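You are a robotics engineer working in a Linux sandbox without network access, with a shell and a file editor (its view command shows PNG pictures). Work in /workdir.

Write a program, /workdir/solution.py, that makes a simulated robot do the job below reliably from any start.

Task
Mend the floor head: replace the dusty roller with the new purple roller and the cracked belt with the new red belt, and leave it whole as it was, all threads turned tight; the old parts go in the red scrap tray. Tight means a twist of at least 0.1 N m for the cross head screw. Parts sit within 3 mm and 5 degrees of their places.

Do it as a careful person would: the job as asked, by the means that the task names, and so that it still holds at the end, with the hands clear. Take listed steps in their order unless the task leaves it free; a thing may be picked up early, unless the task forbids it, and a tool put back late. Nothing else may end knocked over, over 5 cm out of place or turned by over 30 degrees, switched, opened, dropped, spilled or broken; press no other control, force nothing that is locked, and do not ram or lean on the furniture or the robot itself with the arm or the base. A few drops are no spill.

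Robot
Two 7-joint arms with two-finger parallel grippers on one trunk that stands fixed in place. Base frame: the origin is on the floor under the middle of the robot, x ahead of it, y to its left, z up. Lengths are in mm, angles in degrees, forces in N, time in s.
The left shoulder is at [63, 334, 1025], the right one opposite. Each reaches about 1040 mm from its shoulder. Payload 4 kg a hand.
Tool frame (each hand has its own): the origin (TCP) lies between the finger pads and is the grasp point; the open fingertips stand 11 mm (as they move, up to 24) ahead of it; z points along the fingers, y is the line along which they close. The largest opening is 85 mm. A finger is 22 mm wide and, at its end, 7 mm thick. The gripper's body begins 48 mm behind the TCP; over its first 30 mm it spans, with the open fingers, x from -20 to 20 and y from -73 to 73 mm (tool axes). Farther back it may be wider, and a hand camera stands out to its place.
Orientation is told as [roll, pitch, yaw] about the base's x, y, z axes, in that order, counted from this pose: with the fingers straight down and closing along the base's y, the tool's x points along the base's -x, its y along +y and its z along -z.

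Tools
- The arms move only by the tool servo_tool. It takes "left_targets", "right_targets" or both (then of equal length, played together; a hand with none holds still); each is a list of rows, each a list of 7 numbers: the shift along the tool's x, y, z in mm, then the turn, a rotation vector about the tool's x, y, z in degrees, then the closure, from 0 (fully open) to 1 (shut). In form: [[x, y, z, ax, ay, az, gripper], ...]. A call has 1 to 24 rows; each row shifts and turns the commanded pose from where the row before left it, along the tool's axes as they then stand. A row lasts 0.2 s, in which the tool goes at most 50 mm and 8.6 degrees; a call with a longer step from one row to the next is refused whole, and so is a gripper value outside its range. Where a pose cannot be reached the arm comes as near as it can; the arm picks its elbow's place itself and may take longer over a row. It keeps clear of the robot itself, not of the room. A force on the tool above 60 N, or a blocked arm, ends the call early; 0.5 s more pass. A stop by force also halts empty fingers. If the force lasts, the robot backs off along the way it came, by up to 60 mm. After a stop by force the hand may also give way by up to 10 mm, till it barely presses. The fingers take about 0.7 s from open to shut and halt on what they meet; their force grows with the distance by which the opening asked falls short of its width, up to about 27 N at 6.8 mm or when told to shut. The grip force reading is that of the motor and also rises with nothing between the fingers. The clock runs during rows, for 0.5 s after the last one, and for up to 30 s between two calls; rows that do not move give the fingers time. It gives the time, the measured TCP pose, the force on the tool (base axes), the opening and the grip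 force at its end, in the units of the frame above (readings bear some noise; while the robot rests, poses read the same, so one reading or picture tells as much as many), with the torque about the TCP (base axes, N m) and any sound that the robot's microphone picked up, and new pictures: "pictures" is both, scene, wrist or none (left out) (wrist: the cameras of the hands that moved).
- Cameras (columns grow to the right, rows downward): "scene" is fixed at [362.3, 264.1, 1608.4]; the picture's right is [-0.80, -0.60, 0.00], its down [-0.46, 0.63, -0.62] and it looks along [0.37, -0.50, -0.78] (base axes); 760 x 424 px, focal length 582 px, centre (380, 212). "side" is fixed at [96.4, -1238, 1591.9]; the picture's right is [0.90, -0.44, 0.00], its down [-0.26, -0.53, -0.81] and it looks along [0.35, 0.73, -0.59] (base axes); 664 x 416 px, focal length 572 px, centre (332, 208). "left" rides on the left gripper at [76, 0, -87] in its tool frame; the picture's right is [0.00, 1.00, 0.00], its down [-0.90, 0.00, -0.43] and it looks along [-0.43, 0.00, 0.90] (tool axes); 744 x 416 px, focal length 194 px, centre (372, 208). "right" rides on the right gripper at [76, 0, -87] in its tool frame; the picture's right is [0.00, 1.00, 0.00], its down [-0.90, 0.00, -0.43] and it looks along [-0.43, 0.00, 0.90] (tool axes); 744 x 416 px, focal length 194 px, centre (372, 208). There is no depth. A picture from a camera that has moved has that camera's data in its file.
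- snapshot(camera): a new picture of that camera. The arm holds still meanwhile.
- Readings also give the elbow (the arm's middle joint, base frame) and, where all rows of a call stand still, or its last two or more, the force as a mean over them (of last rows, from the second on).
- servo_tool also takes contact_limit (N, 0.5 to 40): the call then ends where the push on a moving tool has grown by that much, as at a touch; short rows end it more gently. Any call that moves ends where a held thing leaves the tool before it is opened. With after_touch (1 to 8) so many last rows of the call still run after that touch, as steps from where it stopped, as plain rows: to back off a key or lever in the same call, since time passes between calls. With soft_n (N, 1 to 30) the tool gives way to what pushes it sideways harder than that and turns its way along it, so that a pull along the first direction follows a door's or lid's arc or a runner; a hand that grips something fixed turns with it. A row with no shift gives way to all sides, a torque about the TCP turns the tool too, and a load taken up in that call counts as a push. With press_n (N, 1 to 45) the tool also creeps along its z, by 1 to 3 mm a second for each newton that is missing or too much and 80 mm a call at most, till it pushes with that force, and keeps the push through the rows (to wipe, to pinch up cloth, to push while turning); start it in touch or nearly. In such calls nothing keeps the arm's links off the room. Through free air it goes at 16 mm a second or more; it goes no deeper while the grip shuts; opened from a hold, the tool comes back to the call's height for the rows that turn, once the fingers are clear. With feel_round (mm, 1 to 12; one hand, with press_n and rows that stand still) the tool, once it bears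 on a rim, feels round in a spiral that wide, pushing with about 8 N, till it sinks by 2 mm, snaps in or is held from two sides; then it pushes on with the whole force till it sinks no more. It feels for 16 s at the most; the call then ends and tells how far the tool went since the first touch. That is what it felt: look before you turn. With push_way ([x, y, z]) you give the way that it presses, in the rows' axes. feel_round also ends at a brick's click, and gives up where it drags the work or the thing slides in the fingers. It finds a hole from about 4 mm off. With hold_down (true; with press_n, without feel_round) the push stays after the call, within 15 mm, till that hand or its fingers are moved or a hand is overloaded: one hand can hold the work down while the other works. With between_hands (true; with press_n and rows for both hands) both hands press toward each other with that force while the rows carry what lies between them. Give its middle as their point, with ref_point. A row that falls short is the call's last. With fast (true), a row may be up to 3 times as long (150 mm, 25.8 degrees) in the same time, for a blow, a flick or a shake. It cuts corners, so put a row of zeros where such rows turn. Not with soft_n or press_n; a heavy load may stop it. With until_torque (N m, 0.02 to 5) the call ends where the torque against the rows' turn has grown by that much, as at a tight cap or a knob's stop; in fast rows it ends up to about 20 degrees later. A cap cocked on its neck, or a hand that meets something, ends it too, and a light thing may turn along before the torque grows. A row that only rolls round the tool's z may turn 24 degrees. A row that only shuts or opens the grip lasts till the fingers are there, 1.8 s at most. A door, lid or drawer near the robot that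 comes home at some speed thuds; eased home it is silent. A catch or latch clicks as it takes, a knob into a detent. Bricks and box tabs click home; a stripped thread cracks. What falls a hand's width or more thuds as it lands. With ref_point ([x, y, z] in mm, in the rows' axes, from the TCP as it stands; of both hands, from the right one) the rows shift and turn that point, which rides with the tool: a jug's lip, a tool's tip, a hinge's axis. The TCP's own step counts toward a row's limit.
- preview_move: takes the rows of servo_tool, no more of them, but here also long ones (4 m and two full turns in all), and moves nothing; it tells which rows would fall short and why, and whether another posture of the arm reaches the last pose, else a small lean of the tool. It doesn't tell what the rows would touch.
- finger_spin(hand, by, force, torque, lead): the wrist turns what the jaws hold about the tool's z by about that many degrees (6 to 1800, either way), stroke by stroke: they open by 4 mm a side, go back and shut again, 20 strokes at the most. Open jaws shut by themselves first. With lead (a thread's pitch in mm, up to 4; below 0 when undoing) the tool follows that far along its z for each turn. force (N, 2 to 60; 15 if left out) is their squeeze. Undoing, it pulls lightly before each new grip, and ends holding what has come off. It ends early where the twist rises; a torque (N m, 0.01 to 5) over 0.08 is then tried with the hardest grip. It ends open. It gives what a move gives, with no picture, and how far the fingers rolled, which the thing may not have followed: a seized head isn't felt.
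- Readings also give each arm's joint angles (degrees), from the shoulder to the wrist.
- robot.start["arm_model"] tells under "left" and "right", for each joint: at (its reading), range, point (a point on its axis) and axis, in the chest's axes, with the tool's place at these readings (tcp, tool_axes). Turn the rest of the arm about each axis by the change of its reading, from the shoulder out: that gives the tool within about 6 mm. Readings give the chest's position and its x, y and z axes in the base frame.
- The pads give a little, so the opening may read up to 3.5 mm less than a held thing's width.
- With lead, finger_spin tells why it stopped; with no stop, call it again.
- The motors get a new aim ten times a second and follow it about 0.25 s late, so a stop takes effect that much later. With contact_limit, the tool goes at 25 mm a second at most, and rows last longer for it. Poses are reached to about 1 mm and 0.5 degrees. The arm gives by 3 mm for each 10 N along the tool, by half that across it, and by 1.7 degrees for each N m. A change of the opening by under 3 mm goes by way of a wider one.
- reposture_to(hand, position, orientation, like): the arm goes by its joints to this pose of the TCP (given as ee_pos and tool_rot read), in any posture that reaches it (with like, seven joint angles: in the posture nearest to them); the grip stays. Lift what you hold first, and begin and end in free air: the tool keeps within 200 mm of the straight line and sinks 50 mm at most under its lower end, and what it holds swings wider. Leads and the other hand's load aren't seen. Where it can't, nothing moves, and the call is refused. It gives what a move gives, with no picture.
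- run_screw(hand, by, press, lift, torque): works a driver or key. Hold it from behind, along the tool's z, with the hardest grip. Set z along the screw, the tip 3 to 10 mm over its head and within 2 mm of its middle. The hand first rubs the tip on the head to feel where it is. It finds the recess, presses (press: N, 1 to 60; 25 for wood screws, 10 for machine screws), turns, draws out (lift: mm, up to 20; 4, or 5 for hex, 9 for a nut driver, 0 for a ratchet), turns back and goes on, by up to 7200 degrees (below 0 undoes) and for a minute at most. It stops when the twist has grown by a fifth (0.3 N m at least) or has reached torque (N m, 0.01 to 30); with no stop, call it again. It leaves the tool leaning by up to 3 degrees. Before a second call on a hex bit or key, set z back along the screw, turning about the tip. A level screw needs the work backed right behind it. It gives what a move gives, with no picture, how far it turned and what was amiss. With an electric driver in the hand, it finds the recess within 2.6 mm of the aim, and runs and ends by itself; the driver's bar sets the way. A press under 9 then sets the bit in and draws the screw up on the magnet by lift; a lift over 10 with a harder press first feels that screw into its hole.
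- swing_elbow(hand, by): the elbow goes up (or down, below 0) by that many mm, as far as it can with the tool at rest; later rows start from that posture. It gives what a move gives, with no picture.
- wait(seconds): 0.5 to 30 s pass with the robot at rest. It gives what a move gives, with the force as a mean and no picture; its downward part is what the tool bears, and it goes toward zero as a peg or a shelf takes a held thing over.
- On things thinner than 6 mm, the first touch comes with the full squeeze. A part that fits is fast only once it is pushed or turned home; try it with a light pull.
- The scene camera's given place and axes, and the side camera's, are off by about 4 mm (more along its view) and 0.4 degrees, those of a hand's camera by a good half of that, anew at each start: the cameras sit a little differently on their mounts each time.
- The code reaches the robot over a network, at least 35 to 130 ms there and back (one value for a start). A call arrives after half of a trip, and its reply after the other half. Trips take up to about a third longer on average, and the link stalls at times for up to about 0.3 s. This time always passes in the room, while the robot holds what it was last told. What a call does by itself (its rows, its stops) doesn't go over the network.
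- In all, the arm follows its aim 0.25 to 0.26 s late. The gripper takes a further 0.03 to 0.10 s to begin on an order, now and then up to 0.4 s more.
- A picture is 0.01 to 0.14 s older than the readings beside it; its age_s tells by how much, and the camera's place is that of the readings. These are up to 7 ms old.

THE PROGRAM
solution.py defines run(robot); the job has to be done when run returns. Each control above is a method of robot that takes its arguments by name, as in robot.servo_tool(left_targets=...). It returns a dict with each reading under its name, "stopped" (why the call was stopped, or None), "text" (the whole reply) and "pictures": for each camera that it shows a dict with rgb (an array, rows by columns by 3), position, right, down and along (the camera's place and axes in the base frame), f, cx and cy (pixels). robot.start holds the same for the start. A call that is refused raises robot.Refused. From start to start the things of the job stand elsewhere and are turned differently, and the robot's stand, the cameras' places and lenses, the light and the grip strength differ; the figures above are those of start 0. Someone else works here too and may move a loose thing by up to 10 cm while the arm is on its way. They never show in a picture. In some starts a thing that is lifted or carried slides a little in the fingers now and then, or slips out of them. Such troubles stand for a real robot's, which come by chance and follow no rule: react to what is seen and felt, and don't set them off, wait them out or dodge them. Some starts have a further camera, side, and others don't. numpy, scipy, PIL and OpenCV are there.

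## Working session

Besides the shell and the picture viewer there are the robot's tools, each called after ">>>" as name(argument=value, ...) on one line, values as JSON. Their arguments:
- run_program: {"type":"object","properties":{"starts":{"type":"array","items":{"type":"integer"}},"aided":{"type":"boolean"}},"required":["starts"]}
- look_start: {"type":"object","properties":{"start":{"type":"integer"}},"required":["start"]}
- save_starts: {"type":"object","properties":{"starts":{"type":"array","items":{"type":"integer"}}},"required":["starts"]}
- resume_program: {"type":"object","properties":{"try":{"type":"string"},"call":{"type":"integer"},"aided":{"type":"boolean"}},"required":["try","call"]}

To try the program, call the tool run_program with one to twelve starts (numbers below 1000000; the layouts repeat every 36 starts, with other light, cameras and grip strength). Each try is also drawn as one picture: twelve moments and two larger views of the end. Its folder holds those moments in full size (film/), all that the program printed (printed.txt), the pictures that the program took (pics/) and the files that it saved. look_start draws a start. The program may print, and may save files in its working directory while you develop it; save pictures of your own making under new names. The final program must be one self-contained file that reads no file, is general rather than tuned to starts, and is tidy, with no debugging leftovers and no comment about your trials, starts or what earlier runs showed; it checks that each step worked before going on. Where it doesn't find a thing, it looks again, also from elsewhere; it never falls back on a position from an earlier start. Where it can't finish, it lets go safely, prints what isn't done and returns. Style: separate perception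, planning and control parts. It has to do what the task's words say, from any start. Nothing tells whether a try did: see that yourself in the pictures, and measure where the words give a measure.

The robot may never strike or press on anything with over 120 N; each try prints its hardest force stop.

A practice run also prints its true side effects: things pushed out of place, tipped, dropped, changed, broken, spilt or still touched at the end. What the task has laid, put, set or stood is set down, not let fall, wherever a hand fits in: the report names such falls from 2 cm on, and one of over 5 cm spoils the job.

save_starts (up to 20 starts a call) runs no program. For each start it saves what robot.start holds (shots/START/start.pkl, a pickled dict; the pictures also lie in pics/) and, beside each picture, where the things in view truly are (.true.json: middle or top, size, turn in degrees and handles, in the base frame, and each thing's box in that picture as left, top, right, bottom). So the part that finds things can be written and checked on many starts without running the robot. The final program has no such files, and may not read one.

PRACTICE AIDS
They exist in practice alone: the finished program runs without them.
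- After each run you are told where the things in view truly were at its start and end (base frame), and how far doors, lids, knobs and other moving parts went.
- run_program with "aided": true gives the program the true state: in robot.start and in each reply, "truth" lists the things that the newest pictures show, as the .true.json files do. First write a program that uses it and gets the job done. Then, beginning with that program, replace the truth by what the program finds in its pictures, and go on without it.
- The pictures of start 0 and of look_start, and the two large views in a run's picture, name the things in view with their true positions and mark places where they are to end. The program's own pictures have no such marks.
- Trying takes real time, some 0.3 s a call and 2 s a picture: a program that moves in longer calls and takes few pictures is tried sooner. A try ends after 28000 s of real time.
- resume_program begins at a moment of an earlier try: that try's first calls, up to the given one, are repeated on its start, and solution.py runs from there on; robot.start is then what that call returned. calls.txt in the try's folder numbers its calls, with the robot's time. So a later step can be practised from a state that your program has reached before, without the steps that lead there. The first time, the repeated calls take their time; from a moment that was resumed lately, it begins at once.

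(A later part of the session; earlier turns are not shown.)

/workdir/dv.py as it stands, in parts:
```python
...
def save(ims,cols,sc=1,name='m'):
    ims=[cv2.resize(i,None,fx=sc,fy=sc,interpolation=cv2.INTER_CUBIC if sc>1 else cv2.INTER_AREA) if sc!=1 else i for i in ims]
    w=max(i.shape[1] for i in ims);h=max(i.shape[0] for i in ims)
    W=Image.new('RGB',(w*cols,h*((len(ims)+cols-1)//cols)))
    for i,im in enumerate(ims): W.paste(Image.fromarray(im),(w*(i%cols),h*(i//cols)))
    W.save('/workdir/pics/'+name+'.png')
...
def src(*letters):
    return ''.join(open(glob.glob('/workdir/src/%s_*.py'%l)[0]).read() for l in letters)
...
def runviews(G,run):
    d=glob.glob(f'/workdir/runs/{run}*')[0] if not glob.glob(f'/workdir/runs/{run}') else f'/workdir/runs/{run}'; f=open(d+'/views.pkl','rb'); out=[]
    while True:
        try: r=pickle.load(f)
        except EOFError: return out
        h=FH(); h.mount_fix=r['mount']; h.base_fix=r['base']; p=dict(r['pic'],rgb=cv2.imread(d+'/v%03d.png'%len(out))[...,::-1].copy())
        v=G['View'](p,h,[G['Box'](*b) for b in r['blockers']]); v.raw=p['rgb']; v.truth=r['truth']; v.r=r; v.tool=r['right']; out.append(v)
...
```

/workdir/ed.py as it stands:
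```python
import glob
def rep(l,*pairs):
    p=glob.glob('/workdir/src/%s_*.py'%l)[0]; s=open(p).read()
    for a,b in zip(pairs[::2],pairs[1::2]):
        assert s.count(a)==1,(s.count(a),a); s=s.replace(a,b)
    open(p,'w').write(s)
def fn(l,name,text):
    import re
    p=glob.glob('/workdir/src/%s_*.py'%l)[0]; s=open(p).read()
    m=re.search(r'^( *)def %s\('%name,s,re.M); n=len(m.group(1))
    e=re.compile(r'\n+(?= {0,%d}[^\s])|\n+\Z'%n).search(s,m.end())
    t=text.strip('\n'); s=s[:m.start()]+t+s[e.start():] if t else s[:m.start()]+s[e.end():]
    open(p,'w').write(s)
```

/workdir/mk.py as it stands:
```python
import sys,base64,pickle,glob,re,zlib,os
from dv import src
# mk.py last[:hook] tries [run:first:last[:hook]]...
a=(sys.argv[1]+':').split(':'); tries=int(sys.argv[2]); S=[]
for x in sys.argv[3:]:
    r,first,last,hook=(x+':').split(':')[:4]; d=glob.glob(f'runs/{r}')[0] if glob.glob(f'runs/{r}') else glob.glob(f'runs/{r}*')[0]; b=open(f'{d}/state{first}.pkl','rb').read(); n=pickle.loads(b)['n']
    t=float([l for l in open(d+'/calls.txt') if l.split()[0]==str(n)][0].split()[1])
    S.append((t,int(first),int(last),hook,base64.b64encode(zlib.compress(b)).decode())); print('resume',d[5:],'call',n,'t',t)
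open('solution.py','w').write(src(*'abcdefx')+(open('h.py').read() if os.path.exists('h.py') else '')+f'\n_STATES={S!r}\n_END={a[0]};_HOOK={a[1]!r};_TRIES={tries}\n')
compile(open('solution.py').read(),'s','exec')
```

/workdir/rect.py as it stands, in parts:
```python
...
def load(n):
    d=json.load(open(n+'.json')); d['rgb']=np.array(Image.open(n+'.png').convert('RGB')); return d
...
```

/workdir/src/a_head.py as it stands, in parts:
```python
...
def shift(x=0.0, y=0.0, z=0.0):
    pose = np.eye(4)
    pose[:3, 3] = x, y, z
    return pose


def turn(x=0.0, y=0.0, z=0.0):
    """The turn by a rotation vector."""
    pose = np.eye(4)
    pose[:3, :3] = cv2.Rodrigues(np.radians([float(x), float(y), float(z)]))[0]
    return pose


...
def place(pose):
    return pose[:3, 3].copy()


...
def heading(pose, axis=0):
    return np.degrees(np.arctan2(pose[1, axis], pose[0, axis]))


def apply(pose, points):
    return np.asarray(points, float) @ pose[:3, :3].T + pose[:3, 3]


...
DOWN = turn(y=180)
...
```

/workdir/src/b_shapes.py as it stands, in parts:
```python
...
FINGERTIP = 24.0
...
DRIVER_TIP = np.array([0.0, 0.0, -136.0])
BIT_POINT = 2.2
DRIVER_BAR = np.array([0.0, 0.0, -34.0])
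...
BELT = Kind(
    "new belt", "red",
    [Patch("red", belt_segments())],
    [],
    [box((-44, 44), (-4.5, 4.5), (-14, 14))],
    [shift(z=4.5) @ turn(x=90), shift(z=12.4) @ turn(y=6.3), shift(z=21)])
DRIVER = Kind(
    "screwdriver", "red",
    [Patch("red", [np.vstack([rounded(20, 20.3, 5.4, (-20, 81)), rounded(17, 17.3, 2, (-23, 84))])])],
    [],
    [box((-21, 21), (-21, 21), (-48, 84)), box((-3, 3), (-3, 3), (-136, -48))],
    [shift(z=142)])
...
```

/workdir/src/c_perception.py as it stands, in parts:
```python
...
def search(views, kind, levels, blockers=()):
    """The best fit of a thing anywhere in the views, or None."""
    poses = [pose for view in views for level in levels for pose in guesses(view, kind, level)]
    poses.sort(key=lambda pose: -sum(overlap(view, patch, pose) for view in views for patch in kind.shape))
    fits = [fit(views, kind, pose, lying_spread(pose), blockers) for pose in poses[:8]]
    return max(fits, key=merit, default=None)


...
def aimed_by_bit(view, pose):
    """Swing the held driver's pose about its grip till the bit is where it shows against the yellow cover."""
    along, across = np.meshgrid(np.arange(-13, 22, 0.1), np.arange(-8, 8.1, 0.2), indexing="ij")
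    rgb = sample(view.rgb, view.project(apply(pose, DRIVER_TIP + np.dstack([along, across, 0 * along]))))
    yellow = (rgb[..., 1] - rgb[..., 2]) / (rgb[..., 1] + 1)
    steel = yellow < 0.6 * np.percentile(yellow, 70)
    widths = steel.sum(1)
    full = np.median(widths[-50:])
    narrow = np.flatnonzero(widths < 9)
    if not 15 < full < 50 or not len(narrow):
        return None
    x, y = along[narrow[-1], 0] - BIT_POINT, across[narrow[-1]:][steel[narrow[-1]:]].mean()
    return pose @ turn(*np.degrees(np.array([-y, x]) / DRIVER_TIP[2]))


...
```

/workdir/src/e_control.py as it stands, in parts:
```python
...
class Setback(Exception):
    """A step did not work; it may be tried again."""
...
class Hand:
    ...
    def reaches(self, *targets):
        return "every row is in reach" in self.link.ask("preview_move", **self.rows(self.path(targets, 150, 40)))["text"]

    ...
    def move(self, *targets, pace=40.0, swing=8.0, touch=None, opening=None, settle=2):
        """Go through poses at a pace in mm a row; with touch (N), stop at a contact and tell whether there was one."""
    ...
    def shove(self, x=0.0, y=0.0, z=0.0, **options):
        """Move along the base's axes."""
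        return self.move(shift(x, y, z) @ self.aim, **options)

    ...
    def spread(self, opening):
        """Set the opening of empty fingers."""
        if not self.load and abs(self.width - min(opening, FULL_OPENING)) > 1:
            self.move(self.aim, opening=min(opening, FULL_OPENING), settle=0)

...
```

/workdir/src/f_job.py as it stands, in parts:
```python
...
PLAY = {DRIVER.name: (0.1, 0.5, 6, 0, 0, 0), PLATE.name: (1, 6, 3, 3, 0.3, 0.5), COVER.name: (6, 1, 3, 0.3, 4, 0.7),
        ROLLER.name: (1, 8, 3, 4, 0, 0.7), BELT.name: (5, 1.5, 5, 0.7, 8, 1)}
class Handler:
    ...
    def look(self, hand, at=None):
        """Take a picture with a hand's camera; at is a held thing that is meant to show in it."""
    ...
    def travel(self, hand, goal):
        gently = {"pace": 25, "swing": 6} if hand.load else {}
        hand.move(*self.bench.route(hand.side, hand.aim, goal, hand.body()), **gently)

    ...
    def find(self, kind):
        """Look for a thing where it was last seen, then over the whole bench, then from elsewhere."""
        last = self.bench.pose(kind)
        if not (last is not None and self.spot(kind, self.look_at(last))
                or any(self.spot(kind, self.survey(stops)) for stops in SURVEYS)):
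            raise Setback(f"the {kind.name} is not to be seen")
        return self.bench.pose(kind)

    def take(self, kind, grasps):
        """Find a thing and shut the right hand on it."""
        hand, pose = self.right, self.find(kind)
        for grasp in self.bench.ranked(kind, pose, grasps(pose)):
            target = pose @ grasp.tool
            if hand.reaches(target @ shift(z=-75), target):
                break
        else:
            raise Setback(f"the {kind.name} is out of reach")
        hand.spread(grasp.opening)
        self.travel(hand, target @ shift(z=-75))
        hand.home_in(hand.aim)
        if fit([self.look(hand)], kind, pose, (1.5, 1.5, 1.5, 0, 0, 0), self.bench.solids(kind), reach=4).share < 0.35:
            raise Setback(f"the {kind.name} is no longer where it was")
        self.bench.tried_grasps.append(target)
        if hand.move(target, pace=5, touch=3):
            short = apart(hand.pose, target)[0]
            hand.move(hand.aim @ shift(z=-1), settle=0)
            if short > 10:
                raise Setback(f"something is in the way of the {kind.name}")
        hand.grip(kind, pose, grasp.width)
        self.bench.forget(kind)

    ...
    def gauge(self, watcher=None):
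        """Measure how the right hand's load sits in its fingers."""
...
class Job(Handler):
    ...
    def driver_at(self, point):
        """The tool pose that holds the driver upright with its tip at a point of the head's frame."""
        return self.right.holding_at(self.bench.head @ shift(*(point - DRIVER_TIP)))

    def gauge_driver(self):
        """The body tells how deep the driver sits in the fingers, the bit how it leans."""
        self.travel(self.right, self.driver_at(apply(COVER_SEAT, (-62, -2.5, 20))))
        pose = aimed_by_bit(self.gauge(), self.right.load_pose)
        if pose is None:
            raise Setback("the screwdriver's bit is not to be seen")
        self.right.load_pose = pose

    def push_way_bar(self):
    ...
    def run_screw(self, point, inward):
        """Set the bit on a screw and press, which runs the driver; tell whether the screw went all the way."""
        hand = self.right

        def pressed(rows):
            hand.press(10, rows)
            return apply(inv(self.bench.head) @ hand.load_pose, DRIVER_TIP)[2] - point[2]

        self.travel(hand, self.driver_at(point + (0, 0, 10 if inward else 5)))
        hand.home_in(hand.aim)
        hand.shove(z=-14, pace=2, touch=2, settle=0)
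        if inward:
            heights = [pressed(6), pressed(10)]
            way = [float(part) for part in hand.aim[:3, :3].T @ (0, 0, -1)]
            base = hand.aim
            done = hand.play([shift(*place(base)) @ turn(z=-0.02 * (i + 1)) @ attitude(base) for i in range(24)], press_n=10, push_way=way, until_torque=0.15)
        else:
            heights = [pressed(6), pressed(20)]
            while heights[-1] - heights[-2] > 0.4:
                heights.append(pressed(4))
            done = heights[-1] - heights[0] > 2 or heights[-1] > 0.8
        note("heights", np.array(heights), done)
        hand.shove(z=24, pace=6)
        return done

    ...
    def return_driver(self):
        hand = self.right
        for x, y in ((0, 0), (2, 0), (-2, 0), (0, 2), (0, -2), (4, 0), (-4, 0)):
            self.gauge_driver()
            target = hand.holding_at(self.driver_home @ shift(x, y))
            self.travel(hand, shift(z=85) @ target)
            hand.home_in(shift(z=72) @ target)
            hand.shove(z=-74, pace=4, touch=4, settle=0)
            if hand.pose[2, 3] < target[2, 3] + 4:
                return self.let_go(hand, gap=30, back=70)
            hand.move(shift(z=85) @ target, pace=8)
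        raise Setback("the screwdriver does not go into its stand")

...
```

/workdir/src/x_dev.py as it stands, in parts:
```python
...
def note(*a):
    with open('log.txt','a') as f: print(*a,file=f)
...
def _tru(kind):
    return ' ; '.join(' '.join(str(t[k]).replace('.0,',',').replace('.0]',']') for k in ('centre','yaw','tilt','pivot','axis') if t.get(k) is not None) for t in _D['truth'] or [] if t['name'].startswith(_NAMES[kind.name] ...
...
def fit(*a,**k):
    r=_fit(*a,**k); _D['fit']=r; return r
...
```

View /workdir/pics/m.png

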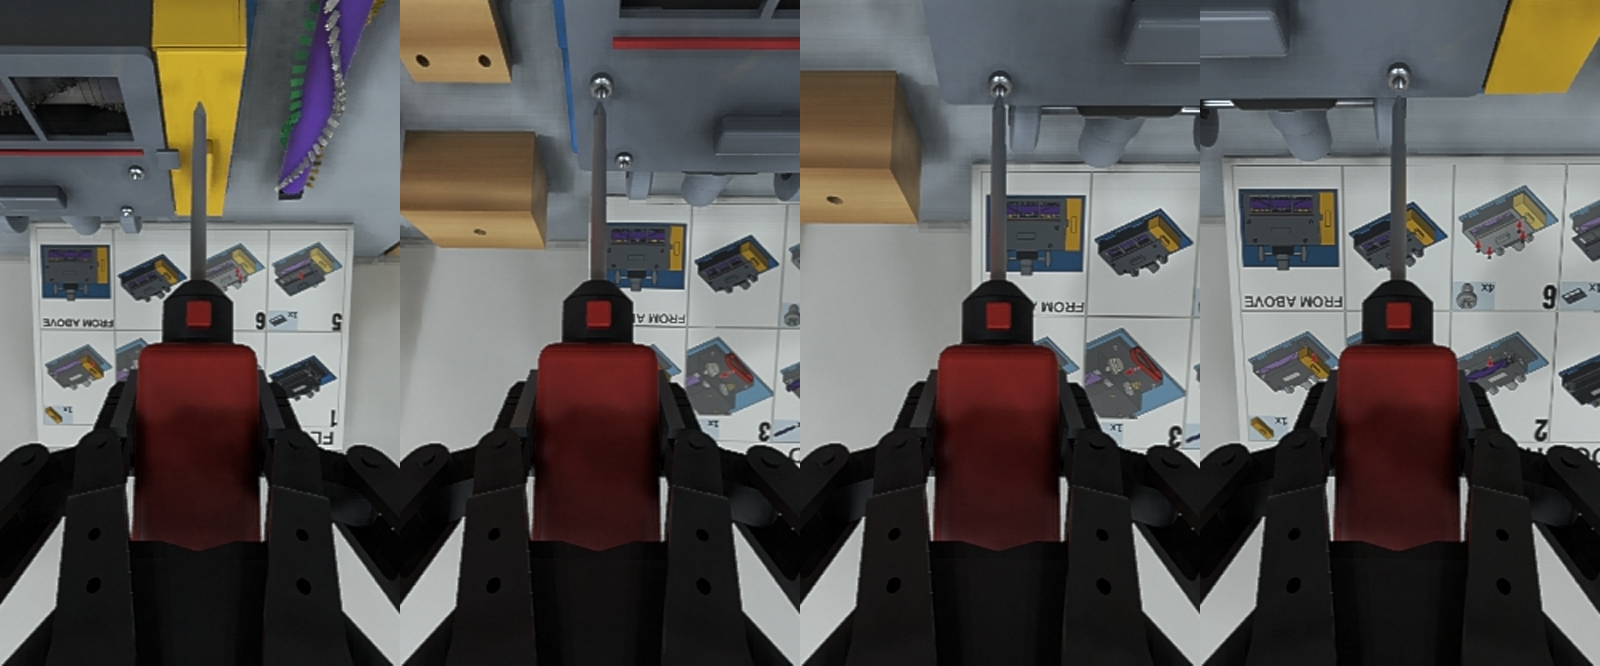

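```bash
cd /workdir && python - <<'E'
import json,glob
for s in range(36):
    T={}
    for f in glob.glob(f'shots/{s}/pics/*.true.json'):
        d=json.load(open(f)); 
        for t in (d if isinstance(d,list) else d.get('things',[])): T[t['name']]=t
    b=T.get('red belt'); r=T.get('purple roller')
    f=lambda t: t and '%d,%d,%d y%d t%d'%(*t['centre'],t['yaw'],t.get('tilt',0))
    print(s,'B',f(b),'R',f(r))
E
```

```text
0 B 584,-435,741 y-90 t2 R 513,-279,738 y88 t0
1 B 619,-402,733 y72 t6 R 552,-248,743 y-90 t0
2 B 504,-199,724 y-110 t90 R 694,-57,738 y170 t0
3 B 611,-476,733 y-113 t6 R 552,-248,743 y-90 t0
4 B 544,-407,733 y82 t6 R 552,-248,743 y-90 t0
5 B 584,-485,741 y-90 t2 R 552,-298,743 y-90 t0
6 B 535,-479,724 y-5 t90 R 552,-248,743 y-90 t0
7 B 500,-442,724 y11 t90 R 552,-248,743 y-90 t0
8 B 499,-424,724 y-29 t90 R 552,-248,743 y-90 t0
9 B 842,-364,724 y-87 t90 R 552,-248,743 y-90 t0
10 B 584,-435,741 y-90 t2 R 674,-68,738 y6 t0
11 B 503,-303,724 y-38 t90 R 552,-248,743 y-90 t0
12 B 629,-394,724 y-94 t90 R 552,-248,743 y-90 t0
13 B 753,-462,733 y52 t6 R 552,-298,743 y-90 t0
14 B 627,-402,733 y-84 t6 R 552,-248,743 y-90 t0
15 B 582,-404,724 y-30 t90 R 717,-46,738 y-3 t0
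16 B 827,-327,724 y52 t90 R 552,-248,743 y-90 t0
17 B 593,-390,724 y-122 t90 R 552,-248,743 y-90 t0
18 B 509,-340,724 y-124 t90 R 552,-248,743 y-90 t0
19 B 841,-357,724 y41 t90 R 552,-248,743 y-90 t0
20 B 539,-486,724 y148 t90 R 604,-30,738 y-28 t0
21 B 617,-486,733 y106 t6 R 552,-248,743 y-90 t0
22 B 567,-397,733 y-68 t6 R 552,-248,743 y-90 t0
23 B 583,-389,724 y-51 t90 R 552,-248,743 y-90 t0
24 B 754,-431,733 y-10 t6 R 552,-248,743 y-90 t0
25 B 593,-332,724 y73 t90 R 552,-248,743 y-90 t0
26 B 584,-435,741 y-90 t2 R 552,-248,743 y-90 t0
27 B 771,-438,733 y-157 t6 R 552,-248,743 y-90 t0
28 B 584,-485,741 y-90 t2 R 552,-298,743 y-90 t0
29 B 584,-435,741 y-90 t2 R 552,-248,743 y-90 t0
30 B 584,-485,741 y-90 t2 R 552,-298,743 y-90 t0
31 B 584,-435,741 y-90 t2 R 552,-248,743 y-90 t0
32 B 584,-435,741 y-90 t2 R 552,-248,743 y-90 t0
33 B 527,-449,733 y8 t6 R 552,-248,743 y-90 t0
34 B 566,-533,724 y171 t90 R 552,-298,743 y-90 t0
35 B 584,-435,741 y-90 t2 R 552,-248,743 y-90 t0
```

```bash
cd /workdir && python - <<'E'
from ed import *
fn('e','home_in','''
    def home_in(self, *targets, point=(0.0, 0.0, FINGERTIP), **options):
        """Go through poses one by one, each time taking out what a point of the tool has missed its place by."""
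        for target in targets:
            self.aim = shift(*(apply(self.pose, point) - apply(self.aim, point))) @ self.aim
            if self.move(target, settle=1, **options):
                return True
        return False
''')
rep('b','BIT_POINT = 2.2','BIT_POINT = 1.4')
rep('c','np.arange(-13, 22, 0.1)','np.arange(-20, 24, 0.1)')
rep('f','''        hand.home_in(hand.aim)
        if fit([self.look''','''        if fit([self.look''',
'''        if hand.move(target, pace=5, touch=3):
            short''','''        if hand.home_in(target @ shift(z=-45), target @ shift(z=-30), target, pace=5, touch=3):
            short''',
'''        self.travel(hand, self.driver_at(point + (0, 0, 10 if inward else 5)))
        hand.home_in(hand.aim)
        hand.shove(z=-14, pace=2, touch=2, settle=0)
''','''        above, *way_down = (self.driver_at(point + (0, 0, height + 5 * inward)) for height in (14, 8, 3, -9))
        self.travel(hand, above)
        hand.home_in(*way_down, point=apply(hand.load.grip, DRIVER_TIP), pace=2, touch=2)
''',
'''            hand.home_in(shift(z=72) @ target)
            hand.shove(z=-74, pace=4, touch=4, settle=0)
''','''            hand.home_in(*(shift(z=height) @ target for height in (76, 68, -2)),
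                         point=apply(hand.load.grip, DRIVER_TIP), pace=4, touch=5)
''',
'''        pose = aimed_by_bit(self.gauge(), self.right.load_pose)
        if pose is None:
            raise Setback("the screwdriver's bit is not to be seen")
        self.right.load_pose = pose
''','''        view, pose = self.look(self.right, DRIVER), self.right.load_pose
        for _ in range(2):
            pose = aimed_by_bit(view, fit([view], DRIVER, pose, PLAY[DRIVER.name], reach=14).pose)
            if pose is None:
                raise Setback("the screwdriver's bit is not to be seen")
        self.right.load_pose = pose
''')
E
cat > h.py <<'E'
def belt(job):
    h=job.right
    for along,pitch,opening in ((-30,0,0),(-30,20,0),(-8,0,0),(-8,0,23),(15,0,18.5),(25,0,0)):
      try:
        pose=job.find(BELT); level=shift(*place(pose)[:2],job.bench.table)@turn(z=heading(pose))
        T=level@shift(along,0,11*np.sin(np.radians(abs(pitch)))-3)@turn(y=pitch)@turn(z=180)@DOWN@shift(z=-FINGERTIP)
        if not h.reaches(T): T=T@turn(z=180)
        h.spread(40); job.travel(h,T@shift(z=-40)); h.home_in(T@shift(z=-20),T,pace=4,touch=2); h.move(h.aim@shift(z=-1),settle=0)
        note('TEST',along,pitch,opening)
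        h.move(h.aim,opening=opening); h.shove(z=12,pace=3)
        job.look(h); note(_tru(BELT)); h.move(h.aim,settle=20)
        job.look(h); note(_tru(BELT))
        h.shove(z=-11,pace=3,touch=3)
      except Setback as e: note('SB',e)
      h.spread(40); h.shove(z=40)
def both(job,S):
    S[0][1]()
    if job.bench.pose(BELT)[1,3]<-470: belt(job); return []
    return [('-',lambda:0),S[1],S[2],S[11],S[12]]
E
python mk.py 14:both 2
```

```text
(no output)
```

>>> run_program(starts=[6,34,12,26], aided=true)

```text
start 6: the program crashed; ended at 67 s after 29 calls; force stops 0; side effects: none; picture: runs/037_start6/film.png
truly, at the start (base frame, mm): purple roller middle [552.0, -248.0, 743.0], turned -90.0 degrees; red belt middle [535.0, -479.0, 724.0], turned -5.0 degrees; yellow belt cover middle [685.0, -146.0, 767.0], turned -90.0 degrees; grey sole plate middle [685.0, -263.0, 786.0], turned -90.0 degrees; dusty roller middle [647.0, -253.0, 760.0], turned -90.0 degrees; scrap top [658.0, -570.0, 724.0], turned -90.0 degrees; address label middle [713.0, 250.0, 795.0], turned -90.0 degrees; electric cross screwdriver middle [829.0, -460.0, 879.0], turned -90.0 degrees; red scrap tray middle [658.0, -570.0, 732.0], turned -90.0 degrees; label feeder middle [761.0, 250.0, 757.0], turned -90.0 degrees
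truly, at the end (base frame, mm): purple roller middle [552.0, -248.0, 743.0], turned -90.0 degrees; red belt middle [535.0, -479.0, 724.0], turned -5.0 degrees; yellow belt cover middle [685.0, -146.0, 767.0], turned -90.0 degrees; grey sole plate middle [685.0, -263.0, 786.0], turned -90.0 degrees; cross head screw middle [693.0, -188.0, 781.0], turned -90.0 degrees; cross head screw middle [693.0, -354.0, 781.0], turned -90.0 degrees; cross head screw middle [741.0, -205.0, 781.0], turned -90.0 degrees; cross head screw middle [741.0, -340.0, 781.0], turned -90.0 degrees; dusty roller middle [647.0, -253.0, 760.0], turned -90.0 degrees; scrap top [658.0, -570.0, 724.0], turned -90.0 degrees; blue mailer right inner wall middle [560.0, 381.0, 721.0], turned to 0.0 degrees (shut 90.0, open 0.0); blue mailer right wall top middle [560.0, 415.0, 721.0], turned to 0.0 degrees (shut 90.0, open 0.0); blue mailer right front ear middle [477.0, 461.0, 721.0], turned to -0.0 degrees (shut 90.0, open 0.0); electric cross screwdriver middle [829.0, -460.0, 879.0], turned -90.0 degrees; address label middle [713.0, 250.0, 795.0], turned -90.0 degrees; red scrap tray middle [658.0, -570.0, 732.0], turned -90.0 degrees
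truly, parts that move: blue mailer right inner wall turns from 90 (shut) to 0 (open) degrees: 0 at the start, 0 to 0 on the way, 0 at the end; blue mailer right wall top turns from 90 (shut) to 0 (open) degrees: 0 at the start, 0 to 0 on the way, 0 at the end; blue mailer right front ear turns from 90 (shut) to 0 (open) degrees: -0 at the start, -0 to -0 on the way, -0 at the end; blue mailer right outer wall turns from 90 (shut) to 0 (open) degrees: -0 at the start, -0 to -0 on the way, -0 at the end; blue mailer right back ear turns from 90 (shut) to 0 (open) degrees: 0 at the start, 0 to 0 on the way, 0 at the end; blue mailer front wall turns from 90 (shut) to 0 (open) degrees: 0 at the start, 0 to 0 on the way, 0 at the end; way bar (green end pushed in: it drives in; red: o slides from -5 (shut) to 5 (open) mm: -5 at the start, -5 to -5 on the way, -5 at the end; electric cross screwdriver shaft turns from 0 (shut) to 360 (open) degrees: 0 at the start, 0 to 0 on the way, 0 at the end
Traceback (most recent call last):
  File "solution.py", line 1400, in run
    if hook: S=globals()[hook](job,S) or []
               ~~~~~~~~~~~~~~~^^^^^^^
  File "solution.py", line 1429, in both
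    if job.bench.pose(BELT)[1,3]<-470: belt(job); return []
       ~~~~~~~~~~~~~~~~~~~~^^^^^
TypeError: 'NoneType' object is not subscriptable

start 34: the program ran to its end; ended at 257 s after 149 calls; force stops 0; side effects: none; picture: runs/037_start34/film.png
truly, at the start (base frame, mm): purple roller middle [552.0, -298.0, 743.0], turned -90.0 degrees; red belt middle [566.0, -533.0, 724.0], turned 171.0 degrees; yellow belt cover middle [685.0, -196.0, 767.0], turned -90.0 degrees; grey sole plate middle [685.0, -313.0, 786.0], turned -90.0 degrees; dusty roller middle [647.0, -303.0, 760.0], turned -90.0 degrees; scrap top [658.0, -620.0, 724.0], turned -90.0 degrees; address label middle [713.0, 200.0, 795.0], turned -90.0 degrees; electric cross screwdriver middle [829.0, -510.0, 879.0], turned -90.0 degrees; red scrap tray middle [658.0, -620.0, 732.0], turned -90.0 degrees; blue mailer right inner wall middle [560.0, 331.0, 721.0], turned to 0.0 degrees (shut 90.0, open 0.0); yellow bristle strip middle [610.0, -775.0, 785.0], turned -90.0 degrees; label feeder middle [761.0, 200.0, 757.0], turned -90.0 degrees; way bar (green end pushed in: it drives in; red: o middle [834.0, -510.0, 828.0], slid to -5.0 (shut -5.0, open 5.0); green bristle strip middle [660.0, -775.0, 785.0], turned -90.0 degrees; blue mailer right wall top middle [560.0, 365.0, 721.0], turned to 0.0 degrees (shut 90.0, open 0.0)
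truly, at the end (base frame, mm): purple roller middle [552.0, -298.0, 743.0], turned -90.0 degrees; red belt middle [566.0, -533.0, 724.0], turned 171.0 degrees; yellow belt cover middle [685.0, -196.0, 767.0], turned -90.0 degrees; grey sole plate middle [685.0, -313.0, 786.0], turned -90.0 degrees; cross head screw middle [693.0, -238.0, 781.0], turned -90.0 degrees; cross head screw middle [693.0, -404.0, 781.0], turned -90.0 degrees; cross head screw middle [741.0, -255.0, 781.0], turned -90.0 degrees; cross head screw middle [741.0, -390.0, 781.0], turned -90.0 degrees; dusty roller middle [647.0, -303.0, 760.0], turned -90.0 degrees; scrap top [657.0, -619.0, 724.0], turned -90.0 degrees; red scrap tray middle [657.0, -619.0, 732.0], turned -90.0 degrees; electric cross screwdriver shaft middle [828.0, -510.0, 775.0], turned to 0.0 degrees (shut 0.0, open 360.0); way bar (green end pushed in: it drives in; red: o middle [834.0, -510.0, 828.0], slid to -5.0 (shut -5.0, open 5.0); yellow bristle strip middle [610.0, -775.0, 785.0], turned -90.0 degrees; electric cross screwdriver middle [829.0, -510.0, 879.0], turned -90.0 degrees; green bristle strip middle [660.0, -775.0, 785.0], turned -90.0 degrees
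truly, parts that move: blue mailer right inner wall turns from 90 (shut) to 0 (open) degrees: 0 at the start, 0 to 0 on the way, 0 at the end; way bar (green end pushed in: it drives in; red: o slides from -5 (shut) to 5 (open) mm: -5 at the start, -5 to -5 on the way, -5 at the end; blue mailer right wall top turns from 90 (shut) to 0 (open) degrees: 0 at the start, 0 to 0 on the way, 0 at the end; blue mailer right front ear turns from 90 (shut) to 0 (open) degrees: -0 at the start, -0 to -0 on the way, -0 at the end; blue mailer right outer wall turns from 90 (shut) to 0 (open) degrees: -0 at the start, -0 to -0 on the way, -0 at the end; blue mailer right back ear turns from 90 (shut) to 0 (open) degrees: 0 at the start, 0 to 0 on the way, 0 at the end; blue mailer front wall turns from 90 (shut) to 0 (open) degrees: 0 at the start, 0 to 0 on the way, 0 at the end; electric cross screwdriver shaft turns from 0 (shut) to 360 (open) degrees: 0 at the start, 0 to 0 on the way, 0 at the end
ok []

start 12: the program ran to its end; ended at 447 s after 207 calls; force stops 0; side effects: fh driver power is still touched; picture: runs/037_start12/film.png
truly, at the start (base frame, mm): purple roller middle [552.0, -248.0, 743.0], turned -90.0 degrees; red belt middle [629.0, -394.0, 724.0], turned -94.0 degrees; yellow belt cover middle [685.0, -146.0, 767.0], turned -90.0 degrees; grey sole plate middle [685.0, -263.0, 786.0], turned -90.0 degrees; cross head screw middle [693.0, -188.0, 781.0], turned -90.0 degrees; cross head screw middle [741.0, -205.0, 781.0], turned -90.0 degrees; dusty roller middle [647.0, -253.0, 760.0], turned -90.0 degrees; scrap top [658.0, -570.0, 724.0], turned -90.0 degrees; red scrap tray middle [658.0, -570.0, 732.0], turned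 -90.0 degrees; electric cross screwdriver middle [829.0, -460.0, 879.0], turned -90.0 degrees; yellow bristle strip middle [610.0, -725.0, 785.0], turned -90.0 degrees; green bristle strip middle [660.0, -725.0, 785.0], turned -90.0 degrees; green bristle strip middle [710.0, -725.0, 785.0], turned -90.0 degrees
truly, at the end (base frame, mm): purple roller middle [552.0, -248.0, 743.0], turned -90.0 degrees; red belt middle [629.0, -394.0, 724.0], turned -94.0 degrees; yellow belt cover middle [685.0, -146.0, 767.0], turned -90.0 degrees; grey sole plate middle [685.0, -263.0, 786.0], turned -90.0 degrees; cross head screw middle [693.0, -189.0, 786.0], turned -112.0 degrees; cross head screw middle [693.0, -354.0, 781.0], turned -19.0 degrees; cross head screw middle [741.0, -206.0, 786.0], turned 51.0 degrees; cross head screw middle [741.0, -340.0, 786.0], turned 155.0 degrees; dusty roller middle [647.0, -253.0, 760.0], turned -90.0 degrees; scrap top [658.0, -570.0, 724.0], turned -90.0 degrees; way bar (green end pushed in: it drives in; red: o middle [617.0, -145.0, 919.0], slid to 5.0 (shut -5.0, open 5.0); electric cross screwdriver middle [640.0, -144.0, 965.0], turned -90.0 degrees; electric cross screwdriver shaft middle [604.0, -145.0, 868.0], turned to -6645.4 degrees (shut 0.0, open 360.0); leaflet middle [919.0, -139.0, 868.0], turned -90.0 degrees; blue mailer right inner wall middle [560.0, 381.0, 721.0], turned to 0.0 degrees (shut 90.0, open 0.0); blue mailer right wall top middle [560.0, 415.0, 721.0], turned to 0.0 degrees (shut 90.0, open 0.0)
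truly, parts that move: blue mailer right inner wall turns from 90 (shut) to 0 (open) degrees: 0 at the start, 0 to 0 on the way, 0 at the end; blue mailer right wall top turns from 90 (shut) to 0 (open) degrees: 0 at the start, 0 to 0 on the way, 0 at the end; blue mailer right front ear turns from 90 (shut) to 0 (open) degrees: -0 at the start, -0 to -0 on the way, -0 at the end; blue mailer right outer wall turns from 90 (shut) to 0 (open) degrees: -0 at the start, -0 to -0 on the way, -0 at the end; way bar (green end pushed in: it drives in; red: o slides from -5 (shut) to 5 (open) mm: -5 at the start, -5 to 5 on the way, 5 at the end; electric cross screwdriver shaft turns from 0 (shut) to 360 (open) degrees: 0 at the start, -6645.4 to 11317 on the way, -6645.4 at the end; blue mailer right back ear turns from 90 (shut) to 0 (open) degrees: 0 at the start, 0 to 0 on the way, 0 at the end
FAILED tighten the screws ['3:a screw does not turn', "3:the screwdriver's bit is not to be seen"]

start 26: the program ran to its end; ended at 457 s after 215 calls; force stops 0; side effects: fh driver power is still touched; picture: runs/037_start26/film.png
truly, at the start (base frame, mm): purple roller middle [552.0, -248.0, 743.0], turned -90.0 degrees; red belt middle [584.0, -435.0, 741.0], turned -90.0 degrees; yellow belt cover middle [685.0, -146.0, 767.0], turned -90.0 degrees; grey sole plate middle [685.0, -263.0, 786.0], turned -90.0 degrees; dusty roller middle [647.0, -253.0, 760.0], turned -90.0 degrees; scrap top [658.0, -570.0, 724.0], turned -90.0 degrees; electric cross screwdriver middle [829.0, -460.0, 879.0], turned -90.0 degrees; red scrap tray middle [658.0, -570.0, 732.0], turned -90.0 degrees; yellow bristle strip middle [610.0, -725.0, 785.0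], turned -90.0 degrees
truly, at the end (base frame, mm): purple roller middle [552.0, -248.0, 743.0], turned -90.0 degrees; red belt middle [584.0, -435.0, 741.0], turned -90.0 degrees; yellow belt cover middle [685.0, -146.0, 767.0], turned -90.0 degrees; grey sole plate middle [685.0, -263.0, 786.0], turned -90.0 degrees; cross head screw middle [693.0, -188.0, 786.0], turned -152.0 degrees; cross head screw middle [693.0, -354.0, 781.0], turned 166.0 degrees; cross head screw middle [741.0, -205.0, 786.0], turned 154.0 degrees; cross head screw middle [741.0, -340.0, 786.0], turned -114.0 degrees; dusty roller middle [647.0, -253.0, 760.0], turned -90.0 degrees; scrap top [658.0, -570.0, 724.0], turned -90.0 degrees; way bar (green end pushed in: it drives in; red: o middle [689.0, -356.0, 905.0], slid to 5.0 (shut -5.0, open 5.0); electric cross screwdriver middle [693.0, -356.0, 956.0], turned -90.0 degrees; electric cross screwdriver shaft middle [695.0, -357.0, 852.0], turned to -1013.7 degrees (shut 0.0, open 360.0); leaflet middle [897.0, -170.0, 868.0], turned -89.0 degrees; red scrap tray middle [658.0, -570.0, 732.0], turned -90.0 degrees; blue mailer right inner wall middle [560.0, 381.0, 721.0], turned to 0.0 degrees (shut 90.0, open 0.0)
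truly, parts that move: blue mailer right inner wall turns from 90 (shut) to 0 (open) degrees: 0 at the start, 0 to 0 on the way, 0 at the end; blue mailer right wall top turns from 90 (shut) to 0 (open) degrees: 0 at the start, 0 to 0 on the way, 0 at the end; blue mailer right front ear turns from 90 (shut) to 0 (open) degrees: -0 at the start, -0 to -0 on the way, -0 at the end; blue mailer right outer wall turns from 90 (shut) to 0 (open) degrees: -0 at the start, -0 to -0 on the way, -0 at the end; blue mailer right back ear turns from 90 (shut) to 0 (open) degrees: 0 at the start, 0 to 0 on the way, 0 at the end; blue mailer front wall turns from 90 (shut) to 0 (open) degrees: 0 at the start, 0 to 0 on the way, 0 at the end; way bar (green end pushed in: it drives in; red: o slides from -5 (shut) to 5 (open) mm: -5 at the start, -5 to 5 on the way, 5 at the end; electric cross screwdriver shaft turns from 0 (shut) to 360 (open) degrees: 0 at the start, -1013.7 to 10917.7 on the way, -1013.7 at the end
FAILED tighten the screws ['3:a screw does not turn', '3:a screw does not turn']
```

```bash
cd /workdir; for s in 6 34; do grep -A8 TEST runs/037_start$s/log.txt | grep -v VIEW | sed -E 's/ M \S+//; s/   \S+ F/ F/' | cut -c1-70 | tr '\n' '|' | sed 's/TEST/\nTEST/g'; done; echo; for s in 12 26; do grep -E "^(heights|STEP|SETB|TIP|END)" runs/037_start$s/log.txt | sed -E 's/T  \[[^]]*\]//' | cut -c1-100; done
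```

```text
TEST -30 0 0|40 r 3  537.5,-543.1,767.4 F 0.2,0,-0.4 w 0.0 |41 r 6  536.9,-543.9,779.4 F 0.9,0.2,-0.6 w 0.0 |[566, -533, 724] 171.0 90|43 r 21  536.9,-543.9,779.4 F -0.2,0.9,-0.6 w 0.0 |[566, -533, 724] 171.0 90|45 r 6 c 537,-543.7,767.8 F -0.5,-1,0.1 w 0.0 |--|
TEST -30 20 0|60 r 3  553.5,-538.4,767.4 F -0.2,-1.1,0.1 w 0.0 |61 r 6  554,-538.1,779.5 F 0.2,0.3,-0.5 w 0.0 |[566, -533, 724] 171.0 90|63 r 21  553.9,-538.1,779.3 F -0.4,0.1,0 w 0.0 |[566, -533, 724] 171.0 90|65 r 6 c 553.4,-538,768.7 F 0.5,-0.2,0.3 w 0.0 |--|
TEST -8 0 0|80 r 3  557.8,-536.8,767.4 F -0.8,-0.2,-0.3 w 0.2 |81 r 6  558.5,-537,779.3 F -0.1,0.3,0.2 w 0.2 |[566, -533, 724] 171.0 90|83 r 21  558.4,-537,779.1 F -0.6,-0.6,-0.4 w 0.2 |[566, -533, 724] 171.0 90|85 r 6 c 557.9,-536.8,767.6 F -0.1,0.1,-0.1 w 0.2 |--|
TEST -8 0 23|100 r 3  558.3,-536.7,767.2 F 0.3,0.2,1 w 22.8 |101 r 6  558.3,-536.7,779.5 F -0.1,0.4,-0.1 w 22.8 |[566, -533, 724] 171.0 90|103 r 21  558.2,-536.6,779.4 F 0,-0.3,0.2 w 22.8 |[566, -533, 724] 171.0 90|105 r 6 c 558.3,-536.7,768.8 F 0.1,0,-0.3 w 22.8 |--|
TEST 15 0 18.5|121 r 3  579.4,-529.2,756.8 F 0.1,-0.3,-0.2 w 18.8 |122 r 6  579.3,-529.3,769.4 F 0.8,0.6,0.5 w 18.8 |[566, -533, 724] 171.0 90|124 r 21  579.3,-529.3,769.2 F -0.4,-0.1,-0.7 w 18.8 |[566, -533, 724] 171.0 90|126 r 6 c 579.5,-529.7,757.6 F 0.3,-0.6,-1 w 18.8 |--|
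TEST 25 0 0|142 r 3  589.7,-526.8,757.5 F -0.7,0.4,-0.5 w 0.4 |143 r 6  589.8,-527,770 F 0.5,0,-0.8 w 0.4 |[566, -533, 724] 171.0 90|145 r 21  589.8,-526.9,769.8 F 0,0,0.8 w 0.4 |[566, -533, 724] 171.0 90|147 r 6 c 588.8,-526.8,757.8 F -0.9,-0.7,0.4 w 0.4 |
STEP 0 - call 29 t 66.9 real 69
STEP 1 undo the screws call 29 t 66.9 real 69
TIP [ 624.8 -147.4  794. ] [ 0.  -0.4  0. ] |  [624, -148, 794] [-0.01, 0, 1]
heights [-2.1  1.1  1.1] True
TIP [ 621.5 -145.   800.2] [ 0.1  0.2 -0.1] |  [621, -145, 800] [0, 0, 1]
heights [-2.3  1.4  1.4] True
TIP [ 620.5 -146.4  799.8] [-0.2  0.8  0. ] |  [621, -147, 800] [0.01, 0, 1]
heights [-2.5  1.3  1.2] True
TIP [ 620.9 -145.9  800.3] [-0.2  0.8 -0. ] |  [621, -146, 800] [0.01, 0, 1]
heights [-2.2  1.5  1.5] True
STEP 2 put the screwdriver aside call 83 t 172.0 real 232
TIP [ 621.  -146.8  801.6] [-0.   0.3 -0.1] |  [620, -147, 802] [0.01, 0, 1]
STEP 3 tighten the screws call 91 t 189.7 real 255
TIP [ 626.7 -148.   799.6] [ 0.5 -1.1  0.1] |  [627, -149, 800] [-0.01, -0.01, 1]
heights [ 0.5 -1.6] False
TIP [ 619.6 -144.7  801.8] [-0.2  0.9 -0.4] |  [619, -145, 802] [0.03, 0.01, 1]
heights [-3.  -4.3] False
TIP [ 621.9 -145.   805.6] [0.4 0.2 0.3] |  [622, -146, 805] [0.03, 0, 1]
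heights [-3.3 -3.6] False
TIP [ 629.8 -146.8  804.8] [ 0.2 -2.3 -0.3] |  [629, -147, 804] [-0.02, 0, 1]
heights [-2.3 -3.2] False
TIP [ 622.8 -147.3  802.3] [-0.7  0.1 -0.1] |  [621, -148, 802] [0.04, 0.02, 1]
heights [-3.4 -4.7] False
SETBACK a screw does not turn
TIP [ 626.9 -144.6  803.6] [ 0.1 -1.4  0.1] |  [626, -145, 804] [-0.01, 0, 1]
heights [-4.3 -6.1] False
TIP [ 628.6 -148.5  799.3] [-0.6 -1.9 -0.3] |  [620, -149, 806] [0.05, 0.02, 1]
heights [-11.8 -11.8] False
TIP [ 622.7 -142.6  795.2] [ 1.   0.  -0.1] |  [609, -144, 808] [0.13, -0.01, 0.99]
heights [-17.  -17.4] False
TIP [ 612.8 -143.8  802.5] [ 0.5  4.  -0.1] |  [598, -144, 817] [0.23, 0, 0.97]
heights [-17.7 -19. ] False
SETBACK the screwdriver's bit is not to be seen
STEP 0 - call 29 t 65.9 real 69
STEP 1 undo the screws call 29 t 65.9 real 69
TIP [ 622.5 -145.1  799.6] [ 0.3  0.6 -0. ] |  [623, -145, 800] [0.01, 0, 1]
heights [-2.   1.3  1.3] True
TIP [ 621.5 -147.2  800. ] [-0.3  0.7  0.1] |  [621, -147, 800] [0.02, 0.01, 1]
heights [-2.9  1.1  1.1] True
TIP [ 621.3 -147.2  800.4] [-0.2  0.8  0.2] |  [621, -147, 801] [0.02, 0.01, 1]
heights [-2.9  0.8  0.8] True
TIP [ 622.8 -145.2  802. ] [ 0.  -0.1  0. ] |  [622, -145, 802] [0.01, 0, 1]
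heights [-2.6  1.   1. ] True
STEP 2 put the screwdriver aside call 83 t 169.5 real 226
TIP [ 624.1 -146.8  799.5] [ 0.  -0.1  0. ] |  [623, -147, 800] [0.01, 0, 1]
STEP 3 tighten the screws call 91 t 186.2 real 244
TIP [ 624.3 -150.4  797.5] [ 0.1  0.6 -0.4] |  [624, -150, 798] [0.02, 0, 1]
heights [ 1.  -1.1] False
TIP [ 622.9 -144.   801.9] [-0.   0.6 -0.2] |  [622, -144, 802] [0.02, 0, 1]
heights [-4.3 -5.1] False
TIP [ 619.6 -147.3  804.4] [-0.2  0.4  0.3] |  [619, -147, 805] [0.02, 0.01, 1]
heights [-3.7 -5. ] False
TIP [ 625.5 -147.1  803.5] [-0.2 -1.3  0.4] |  [625, -147, 804] [-0.02, 0.01, 1]
heights [-4.  -4.5] False
TIP [ 625.6 -145.6  800.6] [-0.4 -1.1 -0. ] |  [625, -146, 801] [-0.01, 0.01, 1]
heights [-4.  -4.1] False
SETBACK a screw does not turn
TIP [ 624.6 -143.3  799.1] [ 0.5 -0.9 -0. ] |  [624, -144, 800] [-0.01, -0.01, 1]
heights [-4.6 -5.1] False
TIP [ 621.7 -143.6  805.1] [ 0.5  0.1 -0.2] |  [621, -144, 806] [0, -0.01, 1]
heights [-4.7 -5.1] False
TIP [ 623.6 -146.7  800.7] [-0.5  0.  -0. ] |  [623, -147, 801] [0, 0.01, 1]
heights [-3.4 -4.1] False
TIP [ 621.2 -147.7  803. ] [-0.3  0.3  0.1] |  [621, -148, 803] [0, 0.01, 1]
heights [-3.  -4.3] False
TIP [ 619.1 -146.8  806.4] [-0.4  2.4 -0.4] |  [622, -147, 804] [0.02, 0.01, 1]
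heights [-1.7 -1.8] False
SETBACK a screw does not turn
```

```bash
cd /workdir && grep SPOT runs/037_start34/log.txt | head -6 | cut -c1-120; grep -A22 "STEP 3" runs/037_start26/log.txt | tail -9 | cut -c1-150; grep -A22 "STEP 3" runs/037_start12/log.txt | tail -8 | cut -c1-150; grep -B1 "TIP \[ 628.6" runs/037_start12/log.txt | head -1; python - <<'E'
from dv import *
exec(src(*'abc')); G=globals()
V=runviews(G,'037_start6'); W=runviews(G,'037_start34')
F=search(V[:8],BELT,[720]); print(place(F.pose),F[1:])
F=search(V[:3],BELT,[720]); print(place(F.pose),F[1:])
save([V[0].raw,W[12].raw],2)
E
```

```text
SPOT screwdriver [ 824.8 -510.3  727.1] [ 0.  0. -0.] | T 
SPOT screwdriver [ 828.5 -510.8  726. ] [-0.  0. -0.] | T [829, -510, 879] -90.0 0 ; [828, -510, 775] [828, -510, 726] [
SPOT scrap tray [ 658.  -620.5  720.2] [ 0.  -0.  -0.2] | T -90.0
SPOT new roller [ 551.9 -299.2  742.6] [-0.  1.  0.] | T [552, -298, 743] -90.0 0
SPOT new belt [ 565.9 -534.3  725.4] [89.1 14.7 14.7] | T [566, -533, 724] 171.0 90
SPOT new belt [ 565.4 -534.   726.9] [87.3 13.5 16.7] | T [566, -533, 724] 171.0 90
105 r 24 c 825.2,-460.9,953.5   0.1,-55.4,-0.1 F 1,0.2,-3.8 M 0,0.04,0.02 w 41.9 
106 r 1 c 825.1,-460.8,953.1   0.1,-55.4,-0.1 F 0.3,1,-3 M -0.01,-0.02,-0.01 w 41.9 
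107 r 24  636.8,-179.4,993.9   1.9,-52.1,73 F 0.1,-0.8,-3.3 M 0,0.04,0.02 w 41.9 
108 r 4  620.6,-155,997.7   0,-55.5,79.9 F 0.7,0.1,-3.9 M 0.02,0,-0.01 w 41.9 
109 VIEW 23 right
GAUGE screwdriver [ 620.7 -151.3  857.6] [-0.  -0.  79.9] d [-0.  -0.1 -0.2] [0. 0. 0.] 0.74 57 | T [622, -150, 1011] -10.0 1 ; [621, -152, 907] [620,
110 l 16  634.8,-88.8,965.6   -0.6,75,79.4 F -0.3,0.5,-0.5 M 0.04,-0.03,-0.02 w 0.2 
111 l 18 c 631.2,-109.2,965.3   -0.5,75.1,79.6 F 0.9,-0.4,1 M 0.02,-0.02,-0.01 w 0.2 heard: click / row 13 (left hand): touch
112 l 16  452.1,300.2,1051.8   0.1,0.1,90.3 F -0.5,0,0.9 M -0.04,0.02,-0.01 w 0.2 
106 r 1 c 824,-462.8,953.5   -0.1,-55.2,0.2 F 0.6,-0.1,-3.5 M 0.01,0.03,0 w 42.5 
107 r 24  635.3,-178.2,994   2.1,-51.9,72.8 F -0.2,0.7,-3.1 M -0.04,0.03,0 w 42.5 
108 r 4  619.5,-154.6,998.6   0.4,-55.1,79.7 F 0.2,1.2,-3.4 M -0.05,0,0 w 42.5 
109 VIEW 23 right
GAUGE screwdriver [ 620.4 -151.5  858.3] [ 0.   0.  79.9] d [-0.   0.6 -0.5] [ 0.  0. -0.] 0.77 61 | T [620, -151, 1012] -11.0 1 ; [619, -149, 909] [6
110 l 16  629.4,-87.3,967.3   -0.2,75,79.5 F -0.4,-0.1,0.4 M 0.03,-0.01,0.01 w 0.0 
111 l 18 c 625.6,-107,965.8   -0.1,75,79.6 F -1,0.4,-1 M -0.01,0,0.02 w 0.0 heard: click / row 12 (left hand): touch
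112 l 16  448.3,302.8,1051.6   0.1,0.1,90 F 0.3,-0.1,-0.2 M -0.01,0,-0.02 w 0.0 
177 VIEW 30 right
[ 739.01 -516.93  738.98] (0.24913093858632676, 215)
[ 532.   -476.23  730.68] (0.9131578947368421, 347)
```

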